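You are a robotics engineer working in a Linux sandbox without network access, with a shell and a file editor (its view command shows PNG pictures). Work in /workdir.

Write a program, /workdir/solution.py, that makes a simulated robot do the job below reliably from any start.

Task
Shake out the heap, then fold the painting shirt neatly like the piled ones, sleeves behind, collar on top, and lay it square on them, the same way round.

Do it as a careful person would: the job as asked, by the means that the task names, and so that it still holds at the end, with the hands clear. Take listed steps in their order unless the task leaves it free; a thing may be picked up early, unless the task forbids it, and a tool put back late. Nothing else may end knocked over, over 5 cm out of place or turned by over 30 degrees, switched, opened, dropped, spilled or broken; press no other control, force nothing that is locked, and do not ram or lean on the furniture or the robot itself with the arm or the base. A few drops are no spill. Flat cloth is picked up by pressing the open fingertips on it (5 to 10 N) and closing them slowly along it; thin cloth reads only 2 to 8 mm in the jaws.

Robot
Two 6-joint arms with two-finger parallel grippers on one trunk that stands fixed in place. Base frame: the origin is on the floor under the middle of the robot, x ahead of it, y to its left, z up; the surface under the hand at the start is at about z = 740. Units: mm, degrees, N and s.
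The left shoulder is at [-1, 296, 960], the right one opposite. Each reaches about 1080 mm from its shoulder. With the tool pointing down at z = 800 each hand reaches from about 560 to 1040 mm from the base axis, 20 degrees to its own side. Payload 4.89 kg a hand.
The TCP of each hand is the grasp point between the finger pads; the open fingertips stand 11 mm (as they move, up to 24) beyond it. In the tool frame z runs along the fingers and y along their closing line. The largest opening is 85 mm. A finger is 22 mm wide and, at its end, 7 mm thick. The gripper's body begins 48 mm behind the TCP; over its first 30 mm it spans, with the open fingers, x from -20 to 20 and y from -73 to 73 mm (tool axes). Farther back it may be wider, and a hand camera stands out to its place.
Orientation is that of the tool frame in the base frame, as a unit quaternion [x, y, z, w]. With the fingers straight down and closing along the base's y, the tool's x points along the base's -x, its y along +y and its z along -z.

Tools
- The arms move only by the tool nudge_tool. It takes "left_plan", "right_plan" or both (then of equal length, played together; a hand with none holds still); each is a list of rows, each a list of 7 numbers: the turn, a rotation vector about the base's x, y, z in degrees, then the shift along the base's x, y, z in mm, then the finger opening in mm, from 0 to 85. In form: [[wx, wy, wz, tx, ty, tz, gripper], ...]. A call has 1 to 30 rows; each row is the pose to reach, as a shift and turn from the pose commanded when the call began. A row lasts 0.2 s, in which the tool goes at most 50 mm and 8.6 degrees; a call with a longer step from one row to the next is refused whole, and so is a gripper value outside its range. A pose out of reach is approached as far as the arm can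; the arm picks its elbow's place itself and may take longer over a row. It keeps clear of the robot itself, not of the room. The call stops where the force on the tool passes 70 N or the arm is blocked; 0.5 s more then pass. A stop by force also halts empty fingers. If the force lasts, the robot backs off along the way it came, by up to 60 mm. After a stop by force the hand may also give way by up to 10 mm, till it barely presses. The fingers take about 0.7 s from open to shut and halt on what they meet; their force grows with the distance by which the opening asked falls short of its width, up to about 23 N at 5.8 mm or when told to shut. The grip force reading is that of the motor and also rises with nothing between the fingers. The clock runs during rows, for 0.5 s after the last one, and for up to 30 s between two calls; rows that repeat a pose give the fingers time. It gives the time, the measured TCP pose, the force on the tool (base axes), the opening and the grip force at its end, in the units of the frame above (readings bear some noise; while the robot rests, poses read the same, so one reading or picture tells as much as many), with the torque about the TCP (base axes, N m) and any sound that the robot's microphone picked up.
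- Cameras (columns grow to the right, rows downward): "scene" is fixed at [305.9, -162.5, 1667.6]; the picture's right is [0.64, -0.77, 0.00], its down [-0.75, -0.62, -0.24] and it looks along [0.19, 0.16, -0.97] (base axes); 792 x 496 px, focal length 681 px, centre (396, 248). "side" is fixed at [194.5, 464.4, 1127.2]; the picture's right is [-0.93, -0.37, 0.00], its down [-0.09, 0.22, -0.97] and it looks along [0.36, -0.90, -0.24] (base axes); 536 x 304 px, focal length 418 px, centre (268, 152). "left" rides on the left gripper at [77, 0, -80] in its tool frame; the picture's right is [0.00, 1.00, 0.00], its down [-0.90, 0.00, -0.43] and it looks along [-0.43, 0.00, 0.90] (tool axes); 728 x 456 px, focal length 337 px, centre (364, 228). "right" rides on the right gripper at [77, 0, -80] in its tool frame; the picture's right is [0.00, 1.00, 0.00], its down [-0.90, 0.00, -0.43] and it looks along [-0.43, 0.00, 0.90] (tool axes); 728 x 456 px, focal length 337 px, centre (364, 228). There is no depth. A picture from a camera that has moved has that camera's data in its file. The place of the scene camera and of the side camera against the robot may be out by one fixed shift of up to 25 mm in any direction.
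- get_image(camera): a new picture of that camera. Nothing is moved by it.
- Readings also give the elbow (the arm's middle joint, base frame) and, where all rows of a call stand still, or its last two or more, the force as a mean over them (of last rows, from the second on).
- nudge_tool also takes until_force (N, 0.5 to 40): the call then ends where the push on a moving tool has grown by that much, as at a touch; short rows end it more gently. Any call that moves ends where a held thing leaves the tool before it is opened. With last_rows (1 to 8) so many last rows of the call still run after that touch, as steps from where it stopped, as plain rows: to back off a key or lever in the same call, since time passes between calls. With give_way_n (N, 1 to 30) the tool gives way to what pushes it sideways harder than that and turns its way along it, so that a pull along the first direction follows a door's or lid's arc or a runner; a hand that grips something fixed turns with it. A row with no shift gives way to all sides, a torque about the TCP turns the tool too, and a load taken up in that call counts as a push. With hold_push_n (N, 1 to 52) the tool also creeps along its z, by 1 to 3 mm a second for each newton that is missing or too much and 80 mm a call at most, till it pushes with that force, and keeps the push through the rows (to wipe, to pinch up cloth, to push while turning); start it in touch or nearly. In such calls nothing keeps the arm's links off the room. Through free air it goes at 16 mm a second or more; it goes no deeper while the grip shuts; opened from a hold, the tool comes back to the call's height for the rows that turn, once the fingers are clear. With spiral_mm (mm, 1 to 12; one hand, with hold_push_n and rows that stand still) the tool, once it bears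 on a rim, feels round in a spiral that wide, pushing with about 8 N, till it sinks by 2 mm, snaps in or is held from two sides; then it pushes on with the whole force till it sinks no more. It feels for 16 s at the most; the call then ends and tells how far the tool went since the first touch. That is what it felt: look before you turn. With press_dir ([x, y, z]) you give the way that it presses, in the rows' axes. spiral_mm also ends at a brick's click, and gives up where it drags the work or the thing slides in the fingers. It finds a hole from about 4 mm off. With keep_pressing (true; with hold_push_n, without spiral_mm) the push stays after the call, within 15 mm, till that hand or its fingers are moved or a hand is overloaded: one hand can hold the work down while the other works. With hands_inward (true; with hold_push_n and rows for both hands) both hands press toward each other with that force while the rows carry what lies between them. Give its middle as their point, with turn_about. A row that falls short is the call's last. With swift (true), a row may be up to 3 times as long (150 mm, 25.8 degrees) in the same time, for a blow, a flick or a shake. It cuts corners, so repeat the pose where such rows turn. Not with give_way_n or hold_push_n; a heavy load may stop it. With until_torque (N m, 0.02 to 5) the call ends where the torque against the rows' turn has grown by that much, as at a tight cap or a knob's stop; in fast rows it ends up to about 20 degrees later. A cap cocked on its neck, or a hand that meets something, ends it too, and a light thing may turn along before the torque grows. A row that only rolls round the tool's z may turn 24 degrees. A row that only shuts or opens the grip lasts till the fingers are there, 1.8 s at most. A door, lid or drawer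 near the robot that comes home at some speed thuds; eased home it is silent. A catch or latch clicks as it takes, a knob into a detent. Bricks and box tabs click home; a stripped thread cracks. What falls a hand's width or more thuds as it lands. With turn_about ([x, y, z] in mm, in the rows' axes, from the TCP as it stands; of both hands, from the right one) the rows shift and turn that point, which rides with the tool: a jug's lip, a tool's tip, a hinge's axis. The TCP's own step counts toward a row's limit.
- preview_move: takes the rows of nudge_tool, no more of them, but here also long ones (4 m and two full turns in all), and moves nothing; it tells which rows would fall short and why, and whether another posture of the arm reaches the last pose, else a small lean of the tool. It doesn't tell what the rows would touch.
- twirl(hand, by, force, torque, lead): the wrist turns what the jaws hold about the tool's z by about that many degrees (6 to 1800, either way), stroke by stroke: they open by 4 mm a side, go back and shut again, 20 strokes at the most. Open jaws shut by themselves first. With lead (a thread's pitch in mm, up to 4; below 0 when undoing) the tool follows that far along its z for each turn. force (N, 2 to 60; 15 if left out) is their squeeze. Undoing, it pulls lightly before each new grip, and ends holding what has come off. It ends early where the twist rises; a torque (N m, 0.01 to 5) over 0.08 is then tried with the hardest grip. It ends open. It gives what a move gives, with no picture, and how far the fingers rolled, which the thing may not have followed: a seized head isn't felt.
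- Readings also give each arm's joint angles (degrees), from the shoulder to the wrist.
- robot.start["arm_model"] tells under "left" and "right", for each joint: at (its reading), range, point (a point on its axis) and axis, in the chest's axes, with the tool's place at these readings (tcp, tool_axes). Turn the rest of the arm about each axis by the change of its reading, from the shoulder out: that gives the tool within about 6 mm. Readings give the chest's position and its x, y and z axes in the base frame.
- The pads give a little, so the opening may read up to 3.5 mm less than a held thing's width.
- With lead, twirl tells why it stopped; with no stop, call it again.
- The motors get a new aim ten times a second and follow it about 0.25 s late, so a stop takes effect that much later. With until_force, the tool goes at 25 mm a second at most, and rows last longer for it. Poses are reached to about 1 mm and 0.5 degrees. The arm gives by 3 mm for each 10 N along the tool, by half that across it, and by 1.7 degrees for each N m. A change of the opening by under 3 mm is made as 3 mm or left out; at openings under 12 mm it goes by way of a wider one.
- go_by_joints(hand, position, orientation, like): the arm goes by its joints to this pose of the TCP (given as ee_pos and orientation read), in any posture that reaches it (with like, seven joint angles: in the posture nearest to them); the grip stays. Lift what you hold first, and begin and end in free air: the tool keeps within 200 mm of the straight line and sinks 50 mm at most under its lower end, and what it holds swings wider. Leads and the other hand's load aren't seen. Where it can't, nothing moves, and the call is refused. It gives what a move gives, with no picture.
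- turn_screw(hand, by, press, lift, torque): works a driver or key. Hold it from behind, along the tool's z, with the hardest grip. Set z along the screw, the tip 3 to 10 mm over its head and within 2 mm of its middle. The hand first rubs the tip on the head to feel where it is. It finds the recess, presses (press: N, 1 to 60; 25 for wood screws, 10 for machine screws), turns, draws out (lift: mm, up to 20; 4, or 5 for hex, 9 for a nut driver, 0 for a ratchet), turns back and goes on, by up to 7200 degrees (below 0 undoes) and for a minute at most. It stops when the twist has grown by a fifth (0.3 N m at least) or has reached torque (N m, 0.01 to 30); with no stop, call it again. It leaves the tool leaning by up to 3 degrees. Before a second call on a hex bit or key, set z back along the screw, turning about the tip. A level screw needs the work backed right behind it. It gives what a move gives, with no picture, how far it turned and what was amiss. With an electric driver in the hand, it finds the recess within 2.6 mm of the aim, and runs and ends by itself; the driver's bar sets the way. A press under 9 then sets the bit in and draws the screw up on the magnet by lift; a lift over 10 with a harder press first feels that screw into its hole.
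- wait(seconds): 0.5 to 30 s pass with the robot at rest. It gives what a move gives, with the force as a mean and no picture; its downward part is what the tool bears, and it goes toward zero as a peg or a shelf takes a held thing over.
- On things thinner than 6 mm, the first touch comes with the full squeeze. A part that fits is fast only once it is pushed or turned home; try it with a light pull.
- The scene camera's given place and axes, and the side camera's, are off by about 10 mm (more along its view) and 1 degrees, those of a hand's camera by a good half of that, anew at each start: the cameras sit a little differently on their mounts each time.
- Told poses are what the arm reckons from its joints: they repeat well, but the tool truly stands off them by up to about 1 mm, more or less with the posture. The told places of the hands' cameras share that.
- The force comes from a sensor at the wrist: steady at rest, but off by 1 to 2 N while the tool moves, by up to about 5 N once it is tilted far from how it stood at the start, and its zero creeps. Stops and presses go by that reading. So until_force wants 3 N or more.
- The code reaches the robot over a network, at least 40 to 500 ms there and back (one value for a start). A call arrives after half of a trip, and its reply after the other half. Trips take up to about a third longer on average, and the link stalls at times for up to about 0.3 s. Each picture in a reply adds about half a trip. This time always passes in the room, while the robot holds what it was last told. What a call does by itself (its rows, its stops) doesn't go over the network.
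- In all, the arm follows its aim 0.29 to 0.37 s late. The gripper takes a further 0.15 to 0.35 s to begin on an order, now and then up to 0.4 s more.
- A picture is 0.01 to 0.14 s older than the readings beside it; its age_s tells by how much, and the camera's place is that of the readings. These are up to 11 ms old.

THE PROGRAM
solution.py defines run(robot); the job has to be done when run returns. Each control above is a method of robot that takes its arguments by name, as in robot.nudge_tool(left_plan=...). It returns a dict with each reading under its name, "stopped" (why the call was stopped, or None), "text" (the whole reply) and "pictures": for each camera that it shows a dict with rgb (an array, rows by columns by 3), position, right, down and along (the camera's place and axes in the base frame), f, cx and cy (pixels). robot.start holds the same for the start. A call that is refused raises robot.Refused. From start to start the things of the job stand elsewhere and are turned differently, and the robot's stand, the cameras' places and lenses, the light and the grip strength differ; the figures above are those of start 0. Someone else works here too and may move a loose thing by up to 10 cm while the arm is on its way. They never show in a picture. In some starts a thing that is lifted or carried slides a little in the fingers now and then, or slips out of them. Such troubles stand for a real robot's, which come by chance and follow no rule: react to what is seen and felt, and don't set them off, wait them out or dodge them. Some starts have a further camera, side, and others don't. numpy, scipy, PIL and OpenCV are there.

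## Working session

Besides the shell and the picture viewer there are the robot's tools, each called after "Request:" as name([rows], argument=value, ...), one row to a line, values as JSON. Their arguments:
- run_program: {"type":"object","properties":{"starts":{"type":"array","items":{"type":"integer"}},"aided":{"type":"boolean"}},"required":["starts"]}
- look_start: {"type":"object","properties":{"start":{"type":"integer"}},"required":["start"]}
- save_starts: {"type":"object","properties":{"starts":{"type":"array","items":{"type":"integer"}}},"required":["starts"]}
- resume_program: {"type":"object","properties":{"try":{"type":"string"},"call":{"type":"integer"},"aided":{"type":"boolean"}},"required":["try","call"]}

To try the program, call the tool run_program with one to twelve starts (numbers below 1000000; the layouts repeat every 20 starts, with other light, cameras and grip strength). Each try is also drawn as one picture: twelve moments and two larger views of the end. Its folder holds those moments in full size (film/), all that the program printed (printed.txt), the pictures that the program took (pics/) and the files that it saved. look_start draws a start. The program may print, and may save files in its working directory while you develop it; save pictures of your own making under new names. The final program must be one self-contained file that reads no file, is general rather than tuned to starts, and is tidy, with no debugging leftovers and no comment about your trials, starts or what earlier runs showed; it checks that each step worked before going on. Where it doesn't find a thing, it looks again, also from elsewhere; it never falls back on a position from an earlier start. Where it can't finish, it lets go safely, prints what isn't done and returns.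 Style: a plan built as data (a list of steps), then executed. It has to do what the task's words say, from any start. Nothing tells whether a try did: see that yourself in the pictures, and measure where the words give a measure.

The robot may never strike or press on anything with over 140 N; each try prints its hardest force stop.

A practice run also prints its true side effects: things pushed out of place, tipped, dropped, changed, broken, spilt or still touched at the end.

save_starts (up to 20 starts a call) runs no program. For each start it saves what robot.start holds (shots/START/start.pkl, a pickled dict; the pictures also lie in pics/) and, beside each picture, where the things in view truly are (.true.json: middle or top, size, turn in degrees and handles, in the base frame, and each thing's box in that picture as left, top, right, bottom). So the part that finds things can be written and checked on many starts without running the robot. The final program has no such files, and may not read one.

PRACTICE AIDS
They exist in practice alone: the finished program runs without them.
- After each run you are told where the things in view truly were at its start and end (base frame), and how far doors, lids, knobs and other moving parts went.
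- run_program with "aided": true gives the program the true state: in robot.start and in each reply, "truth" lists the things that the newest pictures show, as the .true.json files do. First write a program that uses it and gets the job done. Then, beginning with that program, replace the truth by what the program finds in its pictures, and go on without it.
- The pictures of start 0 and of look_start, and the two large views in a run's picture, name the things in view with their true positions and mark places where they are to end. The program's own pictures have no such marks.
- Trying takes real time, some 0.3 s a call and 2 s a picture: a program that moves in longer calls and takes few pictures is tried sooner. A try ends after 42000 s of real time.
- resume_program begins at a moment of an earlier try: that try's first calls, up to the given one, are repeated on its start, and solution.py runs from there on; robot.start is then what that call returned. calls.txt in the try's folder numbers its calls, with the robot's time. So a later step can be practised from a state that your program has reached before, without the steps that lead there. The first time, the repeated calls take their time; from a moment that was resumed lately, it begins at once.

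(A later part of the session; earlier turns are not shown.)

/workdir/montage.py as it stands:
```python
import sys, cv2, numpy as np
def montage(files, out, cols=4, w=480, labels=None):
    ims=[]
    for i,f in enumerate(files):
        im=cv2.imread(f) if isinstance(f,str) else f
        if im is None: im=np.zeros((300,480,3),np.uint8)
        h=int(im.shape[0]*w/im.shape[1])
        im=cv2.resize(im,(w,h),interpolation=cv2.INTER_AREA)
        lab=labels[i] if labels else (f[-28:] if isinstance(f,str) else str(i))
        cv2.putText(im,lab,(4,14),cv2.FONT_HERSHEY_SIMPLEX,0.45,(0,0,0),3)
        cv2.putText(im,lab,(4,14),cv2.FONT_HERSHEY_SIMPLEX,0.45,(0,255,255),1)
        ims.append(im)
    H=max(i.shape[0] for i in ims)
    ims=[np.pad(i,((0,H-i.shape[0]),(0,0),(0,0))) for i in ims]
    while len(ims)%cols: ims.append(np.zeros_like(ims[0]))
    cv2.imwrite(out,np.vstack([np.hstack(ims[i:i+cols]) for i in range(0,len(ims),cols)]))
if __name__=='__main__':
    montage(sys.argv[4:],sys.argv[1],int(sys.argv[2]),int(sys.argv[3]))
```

View /workdir/tmp/scene.png

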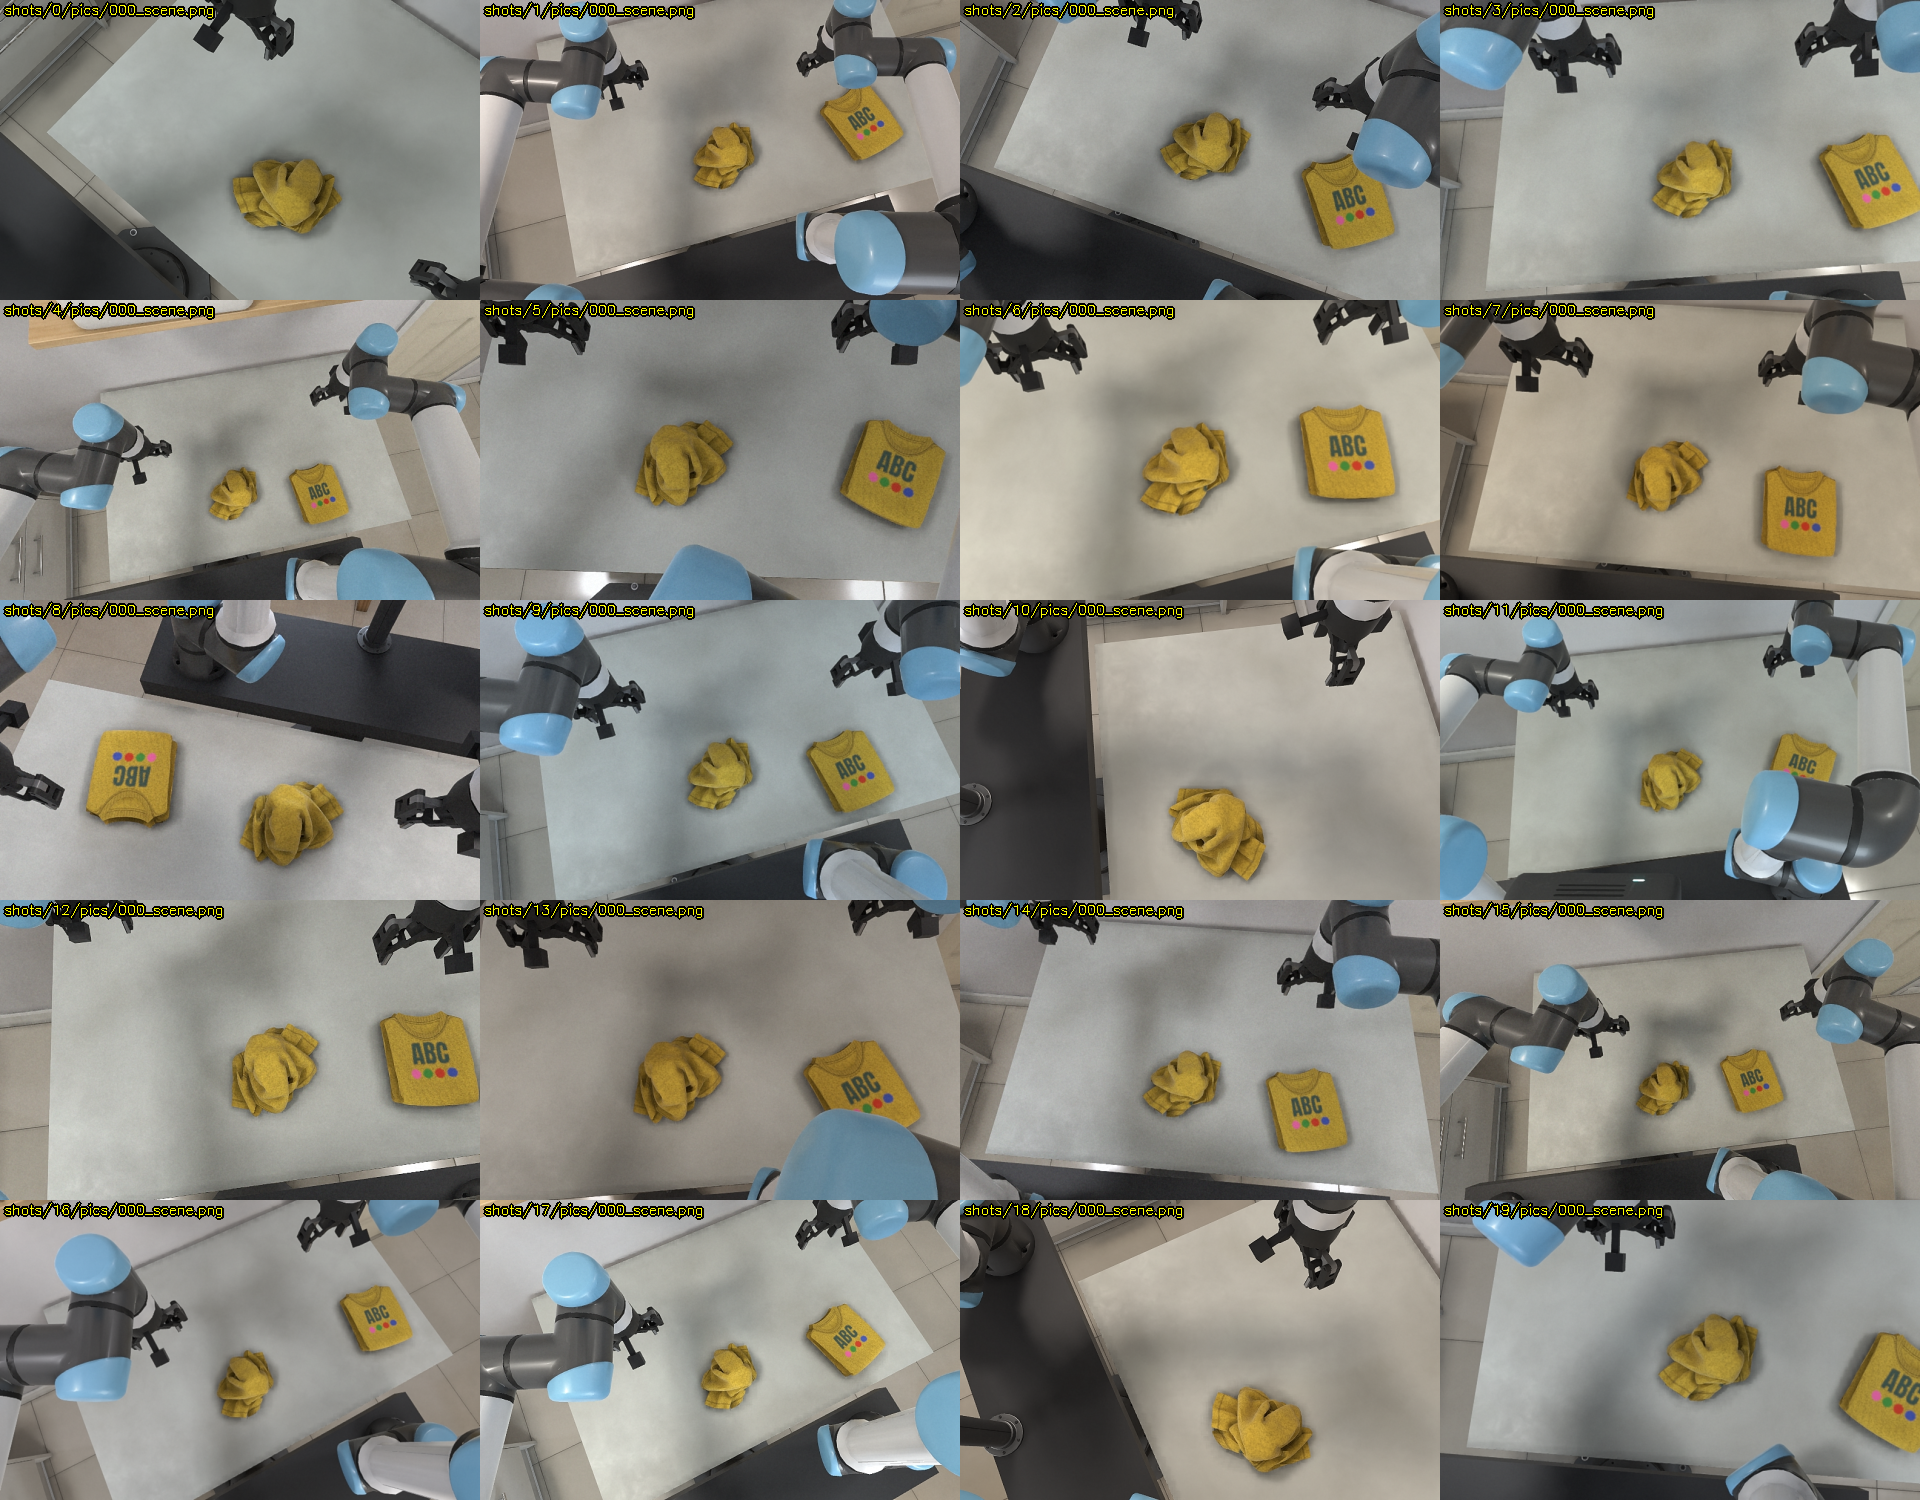

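View /workdir/tmp/right.png

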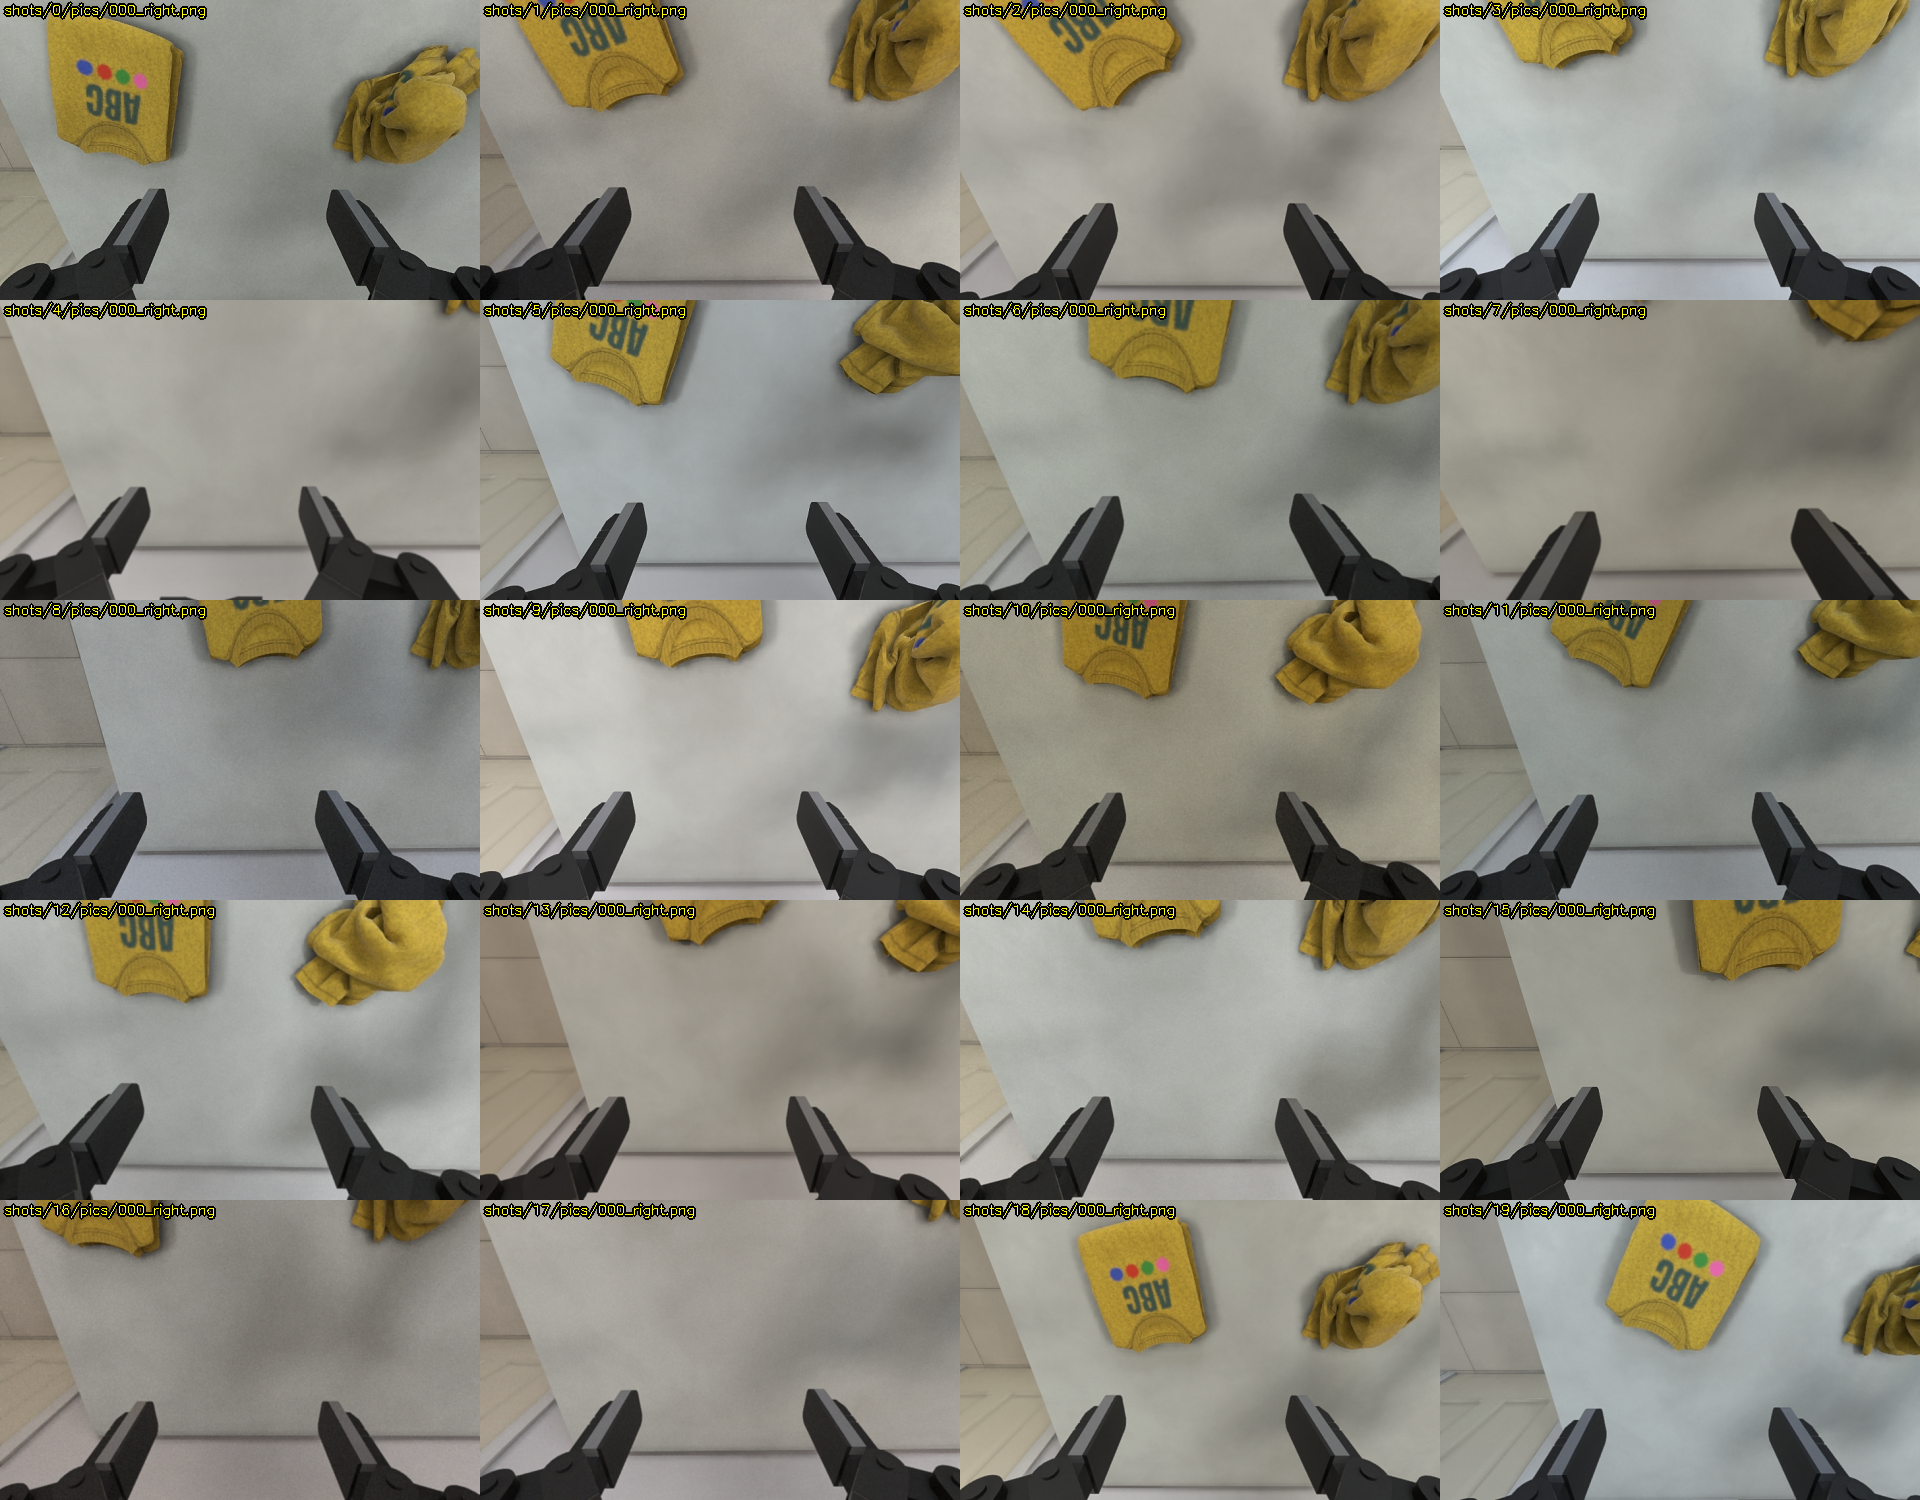

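```bash
cd /workdir; python3 -c "
import pickle,json,numpy as np
for i in range(20):
    d=pickle.load(open(f'shots/{i}/start.pkl','rb'))
    t=json.load(open(f'shots/{i}/pics/000_scene.true.json'))['things']
    s=t[0]
    print(i,s['centre'],s['top_z'],s['lies_open'],'neck',np.subtract(s['neck'],s['centre'])[:2],'oc',(np.array(s['own_corners'])-s['centre'])[:,:2].astype(int).tolist())
    print('    ',[(p['centre'],p['yaw'],p['size']) for p in t[1:]])
    sc=d['pictures']['scene']
    print('    ',list(d['pictures']),sc['position'],sc['along'],sc['f'],sc['rgb'].shape,d['pictures']['left']['f'],d['pictures']['left']['rgb'].shape, d['left_ee_pos'],d['right_ee_pos'], d['arm_model']['left']['point'][0])
"
python3 -c "import mujoco; print(mujoco.__version__)"
```

```text
0 [467.0, -179.0, 772.0] 851.0 0.2 neck [-84.  22.] oc [[79, 5], [7, -4], [-49, 98], [55, -77]]
     [([446.0, -648.0, 771.0], -104.0, [189.0, 229.0, 21.0]), ([456.0, -648.0, 750.0], -107.0, [189.0, 229.0, 21.0])]
     ['scene', 'right', 'left', 'side'] [ 305.9 -162.5 1667.6] [ 0.1879  0.1555 -0.9698] 681.4 (496, 792, 3) 337.4 (456, 728, 3) [560.4, 23.8, 1085.8] [439.0, -443.6, 1034.5] [60.0, 420.0, 0.0]
1 [417.0, -129.0, 772.0] 851.0 0.2 neck [-84.  22.] oc [[79, 5], [7, -4], [-49, 98], [55, -77]]
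     [([409.0, -575.0, 771.0], -74.0, [189.0, 229.0, 21.0]), ([419.0, -563.0, 750.0], -77.0, [189.0, 229.0, 21.0])]
     ['scene', 'right', 'left', 'side'] [ 106.2  -17.6 2015.7] [ 0.2674 -0.0707 -0.961 ] 681.4 (496, 792, 3) 337.4 (456, 728, 3) [551.7, 97.7, 1095.1] [504.2, -409.2, 1031.1] [60.0, 420.0, 0.0]
2 [417.0, -129.0, 772.0] 851.0 0.2 neck [-84.  22.] oc [[79, 4], [7, -4], [-49, 98], [55, -77]]
     [([403.0, -513.0, 771.0], -56.0, [189.0, 229.0, 21.0]), ([408.0, -508.0, 750.0], -59.0, [189.0, 229.0, 21.0])]
     ['scene', 'right', 'left', 'side'] [ 260.4 -152.5 1631.7] [ 0.148   0.0525 -0.9876] 555.7 (496, 792, 3) 337.4 (456, 728, 3) [560.3, 16.9, 1039.4] [515.3, -356.5, 1025.1] [60.0, 420.0, 0.0]
3 [417.0, -129.0, 772.0] 851.0 0.2 neck [-84.  22.] oc [[79, 5], [7, -4], [-49, 98], [55, -77]]
     [([382.0, -560.0, 771.0], -75.0, [189.0, 229.0, 21.0]), ([392.0, -548.0, 750.0], -78.0, [189.0, 229.0, 21.0])]
     ['scene', 'right', 'left', 'side'] [ 195.9  -76.9 1646.3] [ 0.3087 -0.0205 -0.951 ] 587.0 (496, 792, 3) 337.4 (456, 728, 3) [555.3, 73.6, 1058.5] [544.3, -373.7, 1067.1] [60.0, 420.0, 0.0]
4 [417.0, -129.0, 772.0] 851.0 0.2 neck [-84.  22.] oc [[79, 5], [7, -4], [-49, 98], [55, -77]]
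     [([355.0, -460.0, 771.0], -85.0, [189.0, 229.0, 21.0]), ([367.0, -452.0, 750.0], -87.0, [189.0, 229.0, 21.0])]
     ['scene', 'right', 'left', 'side'] [ 333.1 -124.6 1729.6] [ 0.2426 -0.0489 -0.9689] 390.1 (496, 792, 3) 337.4 (456, 728, 3) [551.1, 102.5, 1029.8] [633.5, -483.8, 1019.8] [60.0, 420.0, 0.0]
5 [473.0, -211.0, 772.0] 851.0 0.2 neck [ 84. -22.] oc [[-79, -4], [-7, 4], [50, -98], [-55, 77]]
     [([466.0, -688.0, 771.0], -114.0, [189.0, 229.0, 21.0]), ([475.0, -684.0, 750.0], -117.0, [189.0, 229.0, 21.0])]
     ['scene', 'right', 'left', 'side'] [ 189.2 -291.1 1655.9] [ 0.3346  0.0071 -0.9423] 681.4 (496, 792, 3) 337.4 (456, 728, 3) [560.1, -18.2, 1067.6] [573.8, -531.7, 1079.7] [60.0, 420.0, 0.0]
6 [417.0, -129.0, 772.0] 851.0 0.2 neck [-84.  22.] oc [[79, 5], [7, -4], [-49, 98], [55, -77]]
     [([372.0, -481.0, 771.0], -102.0, [189.0, 229.0, 21.0]), ([382.0, -483.0, 750.0], -104.0, [189.0, 229.0, 21.0])]
     ['scene', 'right', 'left', 'side'] [ 124.6  -56.4 1629.8] [ 0.3629 -0.09   -0.9275] 679.9 (496, 792, 3) 337.4 (456, 728, 3) [554.7, 81.1, 1004.8] [499.0, -432.1, 1033.4] [60.0, 420.0, 0.0]
7 [423.0, -111.0, 772.0] 851.0 0.2 neck [ 84. -22.] oc [[-79, -4], [-7, 4], [49, -98], [-55, 77]]
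     [([356.0, -473.0, 771.0], -92.0, [189.0, 229.0, 21.0]), ([366.0, -472.0, 750.0], -95.0, [189.0, 229.0, 21.0])]
     ['scene', 'right', 'left', 'side'] [ 254.2 -190.7 1656.9] [ 0.2656  0.0178 -0.9639] 538.0 (496, 792, 3) 337.4 (456, 728, 3) [553.7, 84.1, 1071.9] [592.5, -371.2, 1009.5] [60.0, 420.0, 0.0]
8 [417.0, -129.0, 772.0] 851.0 0.2 neck [-84.  22.] oc [[79, 5], [7, -4], [-49, 98], [55, -77]]
     [([394.0, -504.0, 771.0], -80.0, [189.0, 229.0, 21.0]), ([405.0, -492.0, 750.0], -83.0, [189.0, 229.0, 21.0])]
     ['scene', 'right', 'left', 'side'] [ 648.1 -205.  1675.8] [-0.3888 -0.0888 -0.917 ] 678.3 (496, 792, 3) 337.4 (456, 728, 3) [472.2, 44.1, 1110.8] [548.9, -535.6, 1091.2] [60.0, 420.0, 0.0]
9 [417.0, -129.0, 772.0] 851.0 0.2 neck [-84.  22.] oc [[79, 5], [7, -4], [-49, 98], [55, -77]]
     [([329.0, -493.0, 771.0], -82.0, [189.0, 229.0, 21.0]), ([341.0, -483.0, 750.0], -85.0, [189.0, 229.0, 21.0])]
     ['scene', 'right', 'left', 'side'] [ 243.7  -62.7 1670.3] [ 0.2693 -0.0712 -0.9604] 515.0 (496, 792, 3) 337.4 (456, 728, 3) [554.7, 77.5, 1019.9] [489.7, -454.6, 1040.0] [60.0, 420.0, 0.0]
10 [423.0, -111.0, 772.0] 851.0 0.2 neck [ 84. -22.] oc [[-79, -4], [-7, 4], [49, -98], [-55, 77]]
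     [([385.0, -490.0, 771.0], -105.0, [189.0, 229.0, 21.0]), ([394.0, -490.0, 750.0], -108.0, [189.0, 229.0, 21.0])]
     ['scene', 'right', 'left', 'side'] [ 360.5 -210.  1696.4] [ 0.0395  0.3002 -0.953 ] 681.4 (496, 792, 3) 337.4 (456, 728, 3) [626.5, 113.6, 1056.8] [496.2, -364.3, 1089.1] [60.0, 420.0, 0.0]
11 [423.0, -111.0, 772.0] 851.0 0.2 neck [ 84. -22.] oc [[-79, -4], [-7, 4], [49, -98], [-55, 77]]
     [([405.0, -538.0, 771.0], -121.0, [189.0, 229.0, 21.0]), ([413.0, -536.0, 750.0], -123.0, [189.0, 229.0, 21.0])]
     ['scene', 'right', 'left', 'side'] [ -86.2  -85.9 1981.3] [ 0.4367 -0.0561 -0.8979] 681.4 (496, 792, 3) 337.4 (456, 728, 3) [546.8, 122.6, 1037.9] [535.3, -448.7, 1109.4] [60.0, 420.0, 0.0]
12 [423.0, -61.0, 772.0] 851.0 0.2 neck [ 84. -22.] oc [[-79, -4], [-7, 4], [49, -98], [-55, 77]]
     [([400.0, -414.0, 771.0], -95.0, [189.0, 229.0, 21.0]), ([410.0, -416.0, 750.0], -98.0, [189.0, 229.0, 21.0])]
     ['scene', 'right', 'left', 'side'] [ 146.8   48.3 1660.8] [ 0.3313 -0.0489 -0.9423] 681.4 (496, 792, 3) 337.4 (456, 728, 3) [624.5, 226.2, 1045.8] [488.2, -275.2, 1073.9] [60.0, 420.0, 0.0]
13 [423.0, -111.0, 772.0] 851.0 0.2 neck [ 84. -22.] oc [[-79, -4], [-7, 4], [49, -98], [-55, 77]]
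     [([356.0, -520.0, 771.0], -69.0, [189.0, 229.0, 21.0]), ([364.0, -512.0, 750.0], -72.0, [189.0, 229.0, 21.0])]
     ['scene', 'right', 'left', 'side'] [ 121.1 -182.3 1668.5] [ 0.3638 -0.0253 -0.9311] 681.4 (496, 792, 3) 337.4 (456, 728, 3) [558.1, 41.6, 1063.5] [556.7, -499.1, 1079.9] [60.0, 420.0, 0.0]
14 [417.0, -29.0, 772.0] 851.0 0.2 neck [-84.  22.] oc [[79, 4], [7, -4], [-49, 98], [55, -77]]
     [([369.0, -368.0, 771.0], -78.0, [189.0, 229.0, 21.0]), ([379.0, -356.0, 750.0], -81.0, [189.0, 229.0, 21.0])]
     ['scene', 'right', 'left', 'side'] [ 168.9  -88.6 1694.9] [ 0.3605  0.0266 -0.9324] 553.6 (496, 792, 3) 337.4 (456, 728, 3) [681.7, 257.7, 1021.4] [559.7, -290.8, 1055.5] [60.0, 420.0, 0.0]
15 [417.0, -129.0, 772.0] 851.0 0.2 neck [-84.  22.] oc [[79, 5], [7, -4], [-49, 98], [55, -77]]
     [([408.0, -458.0, 771.0], -80.0, [189.0, 229.0, 21.0]), ([419.0, -446.0, 750.0], -82.0, [189.0, 229.0, 21.0])]
     ['scene', 'right', 'left', 'side'] [ 302.1 -175.6 1700.1] [ 0.2587 -0.0292 -0.9655] 409.7 (496, 792, 3) 337.4 (456, 728, 3) [560.2, 11.7, 1020.0] [553.1, -559.3, 1012.8] [60.0, 420.0, 0.0]
16 [417.0, -129.0, 772.0] 851.0 0.2 neck [-84.  22.] oc [[79, 4], [7, -4], [-49, 98], [55, -77]]
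     [([416.0, -637.0, 771.0], -98.0, [189.0, 229.0, 21.0]), ([426.0, -640.0, 750.0], -101.0, [189.0, 229.0, 21.0])]
     ['scene', 'right', 'left', 'side'] [ 319.3  -27.6 1676. ] [ 0.2179 -0.1132 -0.9694] 459.9 (496, 792, 3) 337.4 (456, 728, 3) [560.2, 24.2, 1090.7] [599.9, -416.0, 1099.1] [60.0, 420.0, 0.0]
17 [417.0, -129.0, 772.0] 851.0 0.2 neck [-84.  22.] oc [[79, 5], [7, -4], [-49, 98], [55, -77]]
     [([358.0, -544.0, 771.0], -75.0, [189.0, 229.0, 21.0]), ([368.0, -532.0, 750.0], -77.0, [189.0, 229.0, 21.0])]
     ['scene', 'right', 'left', 'side'] [ 329.1  -30.5 1690.1] [ 0.2078 -0.1022 -0.9728] 458.8 (496, 792, 3) 337.4 (456, 728, 3) [557.1, 61.7, 1059.1] [619.5, -477.7, 1023.1] [60.0, 420.0, 0.0]
18 [417.0, -229.0, 772.0] 851.0 0.2 neck [-84.  22.] oc [[79, 5], [7, -4], [-49, 98], [55, -77]]
     [([400.0, -629.0, 771.0], -80.0, [189.0, 229.0, 21.0]), ([411.0, -617.0, 750.0], -82.0, [189.0, 229.0, 21.0])]
     ['scene', 'right', 'left', 'side'] [ 287.9 -226.9 1688.3] [ 0.1127  0.2319 -0.9662] 681.4 (496, 792, 3) 337.4 (456, 728, 3) [560.9, -9.0, 1056.7] [397.6, -530.0, 1084.2] [60.0, 420.0, 0.0]
19 [417.0, -229.0, 772.0] 851.0 0.2 neck [-84.  22.] oc [[79, 4], [7, -4], [-49, 98], [55, -77]]
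     [([374.0, -635.0, 771.0], -118.0, [189.0, 229.0, 21.0]), ([382.0, -632.0, 750.0], -120.0, [189.0, 229.0, 21.0])]
     ['scene', 'right', 'left', 'side'] [ 268.7 -165.3 1671.7] [ 0.1694  0.0129 -0.9855] 681.4 (496, 792, 3) 337.4 (456, 728, 3) [556.4, -66.5, 1027.2] [405.9, -630.5, 1052.6] [60.0, 420.0, 0.0]
3.10.0
```

```bash
cd /workdir; cat > geo.py <<'EOF'
import numpy as np, cv2, json
def load_pic(path):
    d=json.load(open(path.replace('.png','.json')))
    for k in ('position','right','down','along'): d[k]=np.array(d[k],float)
    d['rgb']=cv2.imread(path)[:,:,::-1].copy()
    return d
def project(p,P):
    D=np.asarray(P,float)-p['position']
    z=D@p['along']
    return np.stack([p['cx']+p['f']*(D@p['right'])/z,p['cy']+p['f']*(D@p['down'])/z],-1)
def backproject(p,uv,z):
    uv=np.asarray(uv,float)
    d=p['along']+((uv[...,0:1]-p['cx'])*p['right']+(uv[...,1:2]-p['cy'])*p['down'])/p['f']
    t=(z-p['position'][2])/d[...,2:3]
    return p['position']+t*d
def ortho(p,z=740,x=(100,1100),y=(-900,500),s=2.0,grid=True):
    xs=np.arange(x[1],x[0],-s); ys=np.arange(y[1],y[0],-s)
    X,Y=np.meshgrid(xs,ys,indexing='ij')
    P=np.stack([X,Y,np.full_like(X,z)],-1)
    uv=project(p,P).astype(np.float32)
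    uv[((P-p['position'])@p['along'])<1]=-10
    im=cv2.remap(p['rgb'][:,:,::-1].copy(),uv[...,0]-.5,uv[...,1]-.5,cv2.INTER_LINEAR)
    if grid:
        ov=im.copy()
        for gx in range(int(np.ceil(x[0]/100))*100,int(x[1]),100):
            r=int((x[1]-gx)/s); cv2.line(ov,(0,r),(im.shape[1],r),(255,0,0),1); cv2.putText(im,str(gx),(2,r-2),0,0.4,(0,0,255),1);cv2.putText(ov,str(gx),(2,r-2),0,0.4,(0,0,255),1)
        for gy in range(int(np.ceil(y[0]/100))*100,int(y[1]),100):
            c=int((y[1]-gy)/s); cv2.line(ov,(c,0),(c,im.shape[0]),(255,0,0),1); cv2.putText(im,str(gy),(c+2,im.shape[0]-4),0,0.4,(0,0,255),1);cv2.putText(ov,str(gy),(c+2,im.shape[0]-4),0,0.4,(0,0,255),1)
        im=cv2.addWeighted(im,.75,ov,.25,0)
    return im
EOF
python3 -c "
from geo import *
from montage import montage
montage([ortho(load_pic(f'shots/{i}/pics/000_scene.png')) for i in range(20)],'tmp/o.png',4,480)
cv2.imwrite('tmp/o2.png',ortho(load_pic(f'shots/15/pics/000_scene.png'),s=1))
"
```

```text
(no output)
```

View /workdir/tmp/o.png

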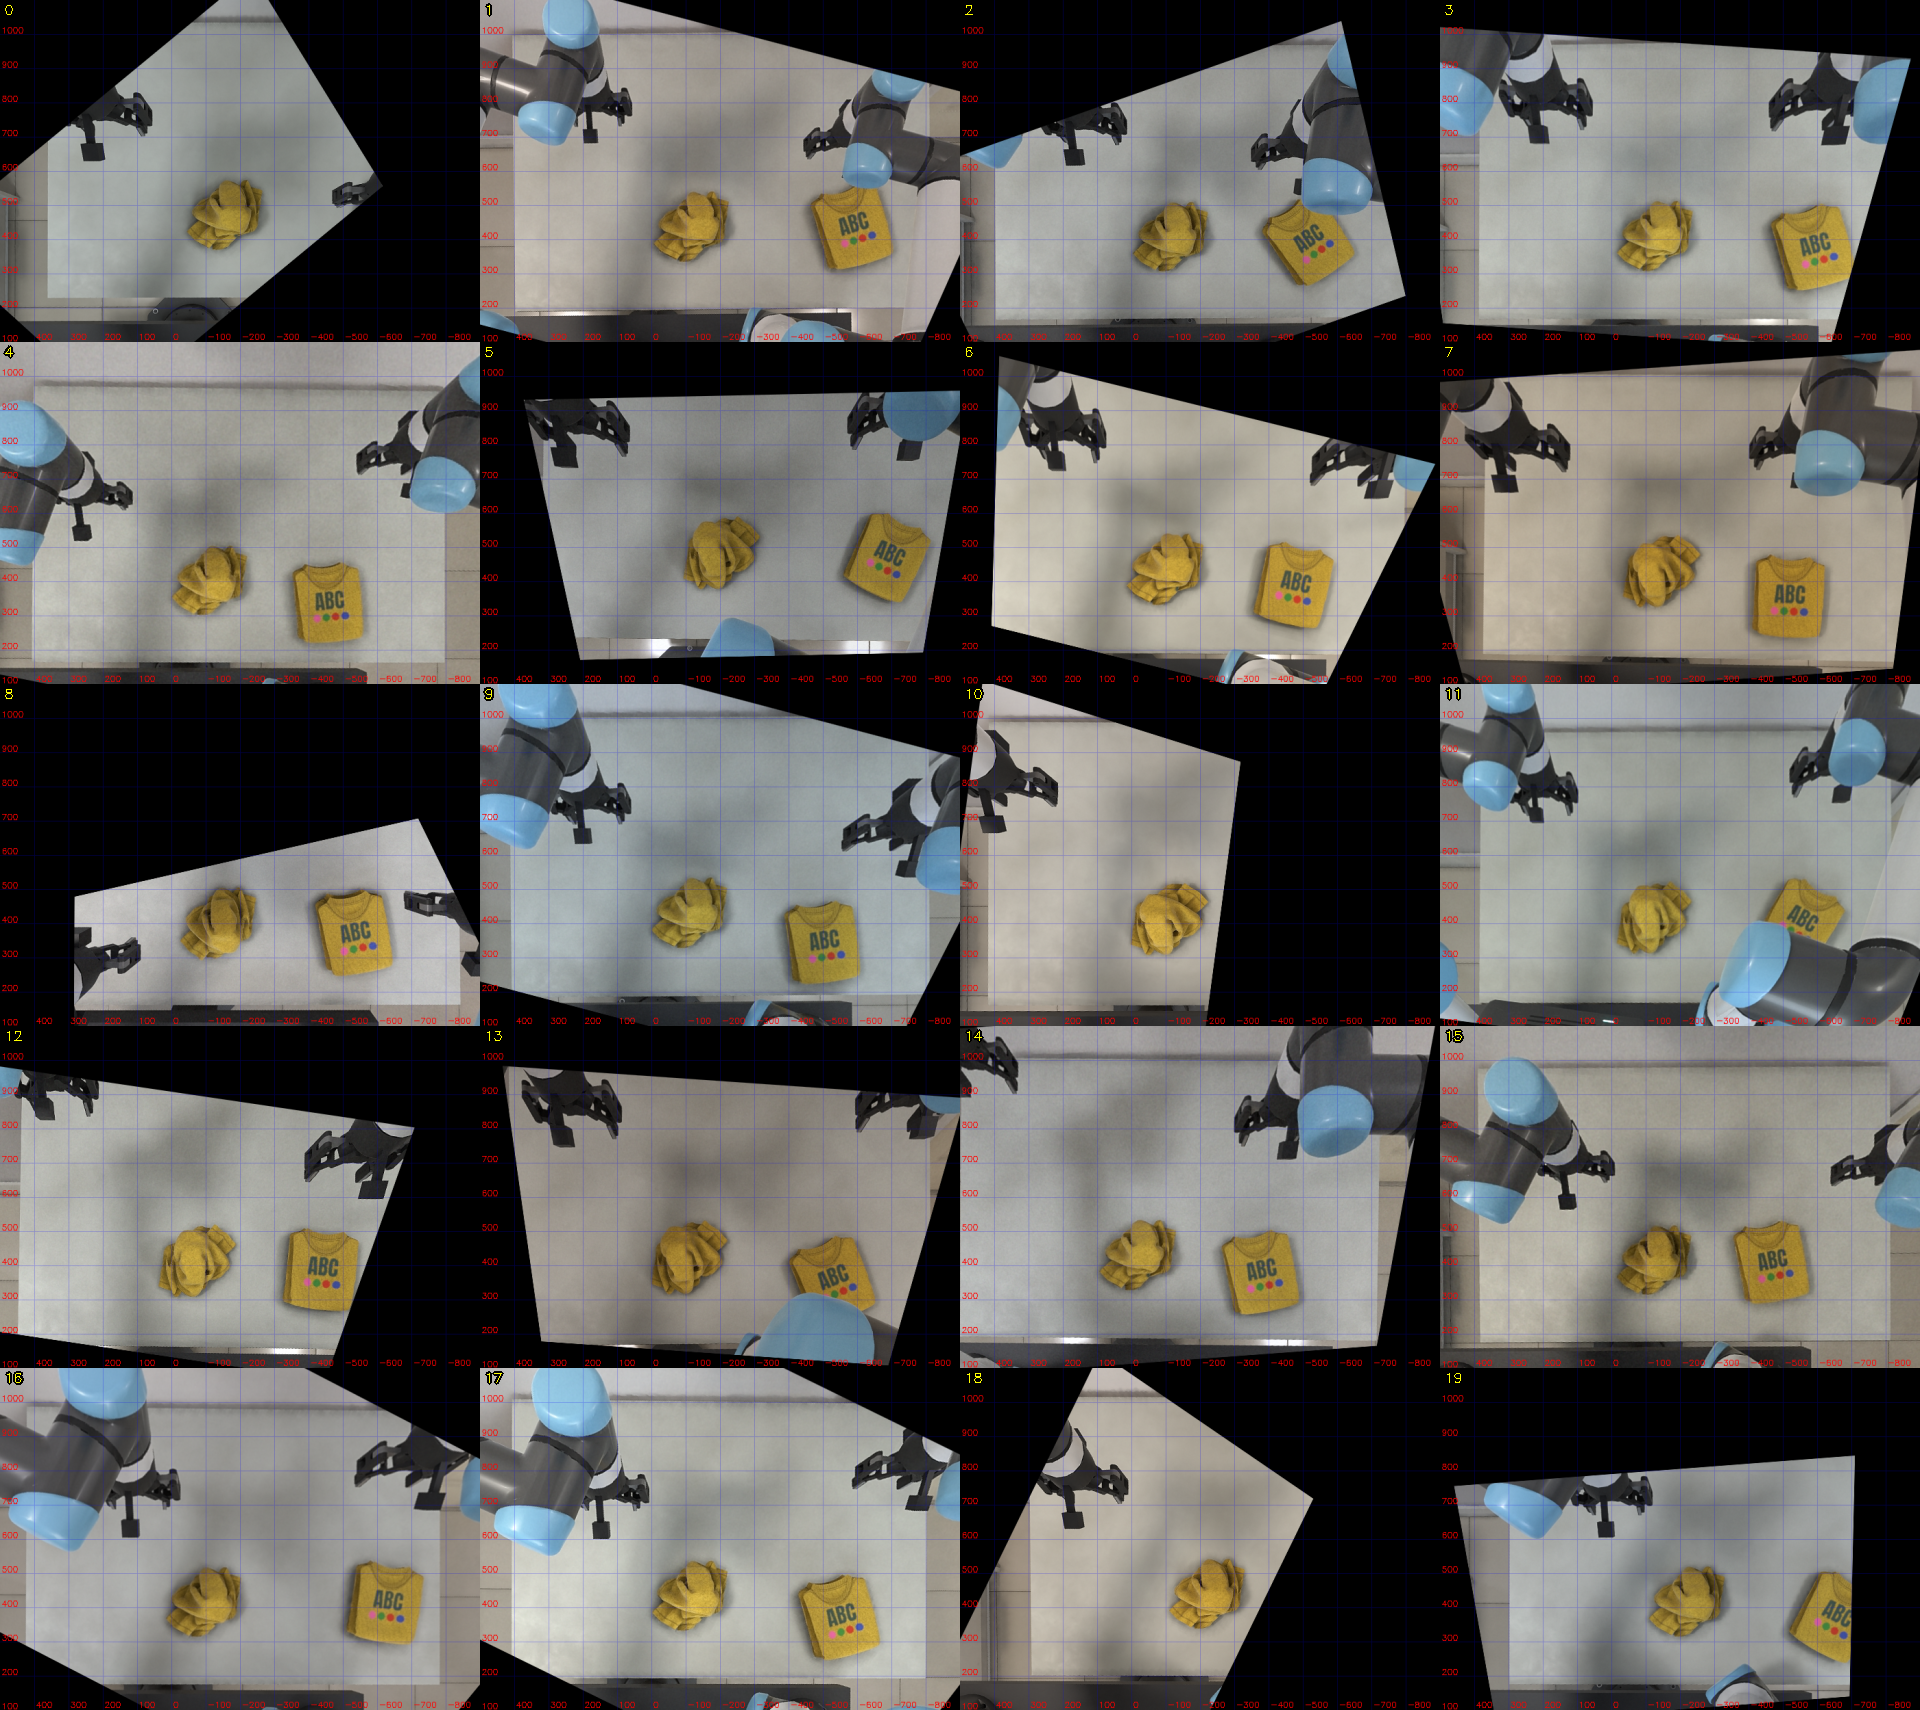

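```bash
cd /workdir; cat > base.py <<'EOF'
import numpy as np, cv2, time, json
from scipy.spatial.transform import Rotation as Rot, Slerp
HANDS=('left','right')
DOWN=Rot.from_quat([0,1,0,0])
def ori(yaw=0,pitch=0,roll=0):
    # yaw about z; pitch>0 swings the fingers toward +x (before yaw); roll>0 swings them toward +y
    return Rot.from_euler('z',yaw,degrees=True)*Rot.from_euler('y',-pitch,degrees=True)*Rot.from_euler('x',roll,degrees=True)*DOWN
class Bot:
    def __init__(s,robot):
        s.r=robot; s.last=robot.start; s.t0=time.time()
        s.grip={h:(85.0 if robot.start[h+'_grip_width']>80 else (0.0 if robot.start[h+'_grip_width']<12 else robot.start[h+'_grip_width'])) for h in HANDS}
        s.truth=robot.start.get('truth')
    def pos(s,h): return np.array(s.last[h+'_ee_pos'],float)
    def rot(s,h): return Rot.from_quat(s.last[h+'_orientation'])
    def take(s,rep):
        s.last=rep
        if rep.get('truth'): s.truth=rep['truth']
        return rep
    def say(s,tag=''):
        l=s.last
        print(f"[{tag}] t={l['time']} stop={l.get('stopped')}",*[f"{h[0]}:{l[h+'_ee_pos']} F{l[h+'_wrist_force']} g{l[h+'_grip_width']}" for h in HANDS],flush=True)
    def shirt(s):
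        for t in s.truth or []:
            if 'own_corners' in t: return t
    def rows(s,plans,**kw):
        # plans: hand -> list of (pos, rot, grip), absolute
        n=len(next(iter(plans.values())))
        for a in range(0,n,30):
            args={}
            for h,pl in plans.items():
                p0,r0=s.pos(h),s.rot(h)
                args[h+'_plan']=[[*map(float,(r*r0.inv()).as_rotvec(degrees=True)),*map(float,np.asarray(p)-p0),float(g)] for p,r,g in pl[a:a+30]]
                s.grip[h]=pl[min(a+29,n-1)][2]
            s.take(s.r.nudge_tool(**args,**kw))
            if s.last.get('stopped'): break
        return s.last
    def path(s,ways,step=45,turn=8,hold=0,**kw):
        # ways: hand -> list of waypoints (pos|None, rot|None, grip|None)
        cur={h:(s.pos(h),s.rot(h),s.grip[h]) for h in ways}
        plans={h:[] for h in ways}
        for k in range(len(next(iter(ways.values())))):
            nxt={}
            n=1
            for h,w in ways.items():
                wk=list(w[k])+[None]*3
                p=cur[h][0] if wk[0] is None else np.asarray(wk[0],float)
                r=cur[h][1] if wk[1] is None else wk[1]
                g=cur[h][2] if wk[2] is None else wk[2]
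                nxt[h]=(p,r,g)
                n=max(n,int(np.ceil(np.linalg.norm(p-cur[h][0])/step)),int(np.ceil(np.degrees((r*cur[h][1].inv()).magnitude())/turn)))
            for h in ways:
                (p0,r0,g0),(p,r,g)=cur[h],nxt[h]
                v=(r*r0.inv()).as_rotvec()
                for i in range(1,n+1):
                    plans[h].append((p0+(p-p0)*i/n,Rot.from_rotvec(v*i/n)*r0,g))
            cur=nxt
        for h in ways: plans[h]+=[plans[h][-1]]*hold
        return s.rows(plans,**kw)
    def go(s,left=None,right=None,**kw):
        return s.path({h:[w] for h,w in (('left',left),('right',right)) if w is not None},**kw)
    def pic(s,cam):
        rep=s.r.get_image(camera=cam)
        if rep.get('truth'): s.truth=rep['truth']
        return rep['pictures'][cam]
EOF
cat > exp.py <<'EOF'
def run(robot):
    b=Bot(robot)
    print(b.shirt())
    c=np.array(b.shirt()['centre'])
    pile=[t for t in b.truth if 'size' in t][0]
    pc=np.array(pile['centre'])
    r=b.go(left=([c[0]+70,c[1]+40,1000],ori()),right=([pc[0]+70,pc[1],950],ori()))
    print(r['text']); print(r.keys(), r['pictures'].keys()); 
    r=robot.get_image(camera='left'); print(r.keys(), r['text'])
    b.pic('right')
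    b.go(left=([c[0],c[1],880],ori()))
    b.go(left=([c[0],c[1],800],ori()),step=20); b.say('down')
    b.go(left=(None,None,0),hold=3); b.say('closed')
    b.go(left=([c[0]+100,c[1],1350],ori())); b.say('up')
    b.pic('side'); b.pic('scene'); print(b.shirt())
    b.go(right=([c[0]+100,c[1]-450,1050],ori(90,70))); b.say('look')
    b.pic('right'); print(b.shirt())
EOF
cat base.py exp.py > solution.py
```

```text
(no output)
```

Request:
run_program(starts=[1], aided=true)

```text
start 1: the program ran to its end; ended at 19 s after 11 calls; force stops 0; side effects: shirt is still touched; picture: runs/003_start1/film.png
truly, at the start (base frame, mm): yellow painting shirt middle [417.0, -129.0, 772.0], its own corners (two of the hem, then the upper outer ends) [[496.0, -124.0, 741.0], [424.0, -133.0, 741.0], [368.0, -31.0, 741.0], [472.0, -206.0, 741.0]], the middle of its top edge [333.0, -107.0, 745.0], 20% lying open; folded painting shirt middle [409.0, -575.0, 771.0], turned -74.0 degrees; folded painting shirt middle [419.0, -563.0, 750.0], turned -77.0 degrees
truly, at the end (base frame, mm): yellow painting shirt middle [507.0, -129.0, 1212.0], its own corners (two of the hem, then the upper outer ends) [[572.0, -89.0, 1144.0], [531.0, -116.0, 1181.0], [434.0, -76.0, 1147.0], [559.0, -154.0, 1048.0]], the middle of its top edge [415.0, -134.0, 1184.0], 13% lying open; folded painting shirt middle [409.0, -575.0, 771.0], turned -74.0 degrees; folded painting shirt middle [419.0, -563.0, 750.0], turned -77.0 degrees; washing tub middle [834.0, -7.0, 1405.0], turned -90.0 degrees
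oment: [-0.02, -0.02, -0.01]
left_grip_width: 85.2
left_gripper_force: 0.0
left_joint angles: [38.3, 24.0, 0.0, 81.7, 105.8, 90.0, 38.3]
left_elbow: [190.9, 307.0, 1347.9]
right_ee_pos: [478.8, -574.3, 950.6]
right_orientation: [-0.001, 1.0, -0.001, 0.0]
right_wrist_force: [0.1, -0.3, 0.0]
right_moment: [0.04, 0.0, -0.01]
right_grip_width: 85.2
right_gripper_force: 0.1
right_joint angles: [-37.7, -2.2, 0.0, 121.5, 119.4, 90.0, -37.8]
right_elbow: [51.9, -405.0, 1385.0]
left joints allow a turn about the tool's z of: [210.0, -130.0]
right joints allow a turn about the tool's z of: [210.0, -130.0]
chest position: [-0.0, 0.0, 960.0]
chest axes: [[1.0, 0.0, 0.0], [0.0, 1.0, 0.0], [0.0, 0.0, 1.0]]
dict_keys(['stopped', 'text', 'time', 'left_ee_pos', 'left_orientation', 'left_wrist_force', 'left_moment', 'left_grip_width', 'left_gripper_force', 'left_joint angles', 'left_elbow', 'right_ee_pos', 'right_orientation', 'right_wrist_force', 'right_moment', 'right_grip_width', 'right_gripper_force', 'right_joint angles', 'right_elbow', "left joints allow a turn about the tool's z of", "right joints allow a turn about the tool's z of", 'chest position', 'chest axes', 'truth', 'pictures']) dict_keys([])
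dict_keys(['stopped', 'text', 'taken', 'truth', 'pictures']) taken
[down] t=7.4 stop=None l:[416.5, -128.9, 799.8] F[-0.5, -0.4, 0.6] g85.2 r:[479.0, -573.9, 950.5] F[-0.2, 0.3, -0.2] g85.2
[closed] t=10.8 stop=None l:[416.7, -129.1, 800.1] F[-0.8, -0.2, 0.5] g10.4 r:[479.0, -573.9, 950.4] F[0.0, 0.2, -0.3] g85.2
[up] t=14.1 stop=None l:[504.3, -128.3, 1280.5] F[-0.2, -0.4, -0.5] g10.4 r:[479.2, -574.2, 950.1] F[0.3, 0.1, 0.2] g85.2
{'name': 'yellow painting shirt', 'centre': [507.0, -129.0, 1212.0], 'corners': [[424.0, -67.0, 1151.0], [409.0, -146.0, 1197.0], [573.0, -164.0, 1207.0], [576.0, -67.0, 1173.0]], 'top_z': 1310.0, 'own_corners': [[572.0, -91.0, 1143.0], [531.0, -117.0, 1181.0], [434.0, -77.0, 1147.0], [556.0, -153.0, 1047.0]], 'lies_open': 0.13, 'neck': [415.0, -134.0, 1184.0]}
[look] t=19.0 stop=None l:[504.5, -128.8, 1280.7] F[-0.3, -0.3, -0.4] g10.4 r:[516.1, -579.5, 1049.9] F[-0.6, 1.4, 0.4] g85.2
{'name': 'yellow painting shirt', 'centre': [507.0, -129.0, 1212.0], 'corners': [[425.0, -66.0, 1152.0], [409.0, -146.0, 1197.0], [587.0, -153.0, 1066.0], [575.0, -66.0, 1173.0]], 'top_z': 1310.0, 'own_corners': [[570.0, -89.0, 1143.0], [530.0, -117.0, 1181.0], [434.0, -76.0, 1147.0], [558.0, -154.0, 1048.0]], 'lies_open': 0.13, 'neck': [415.0, -134.0, 1184.0]}
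```

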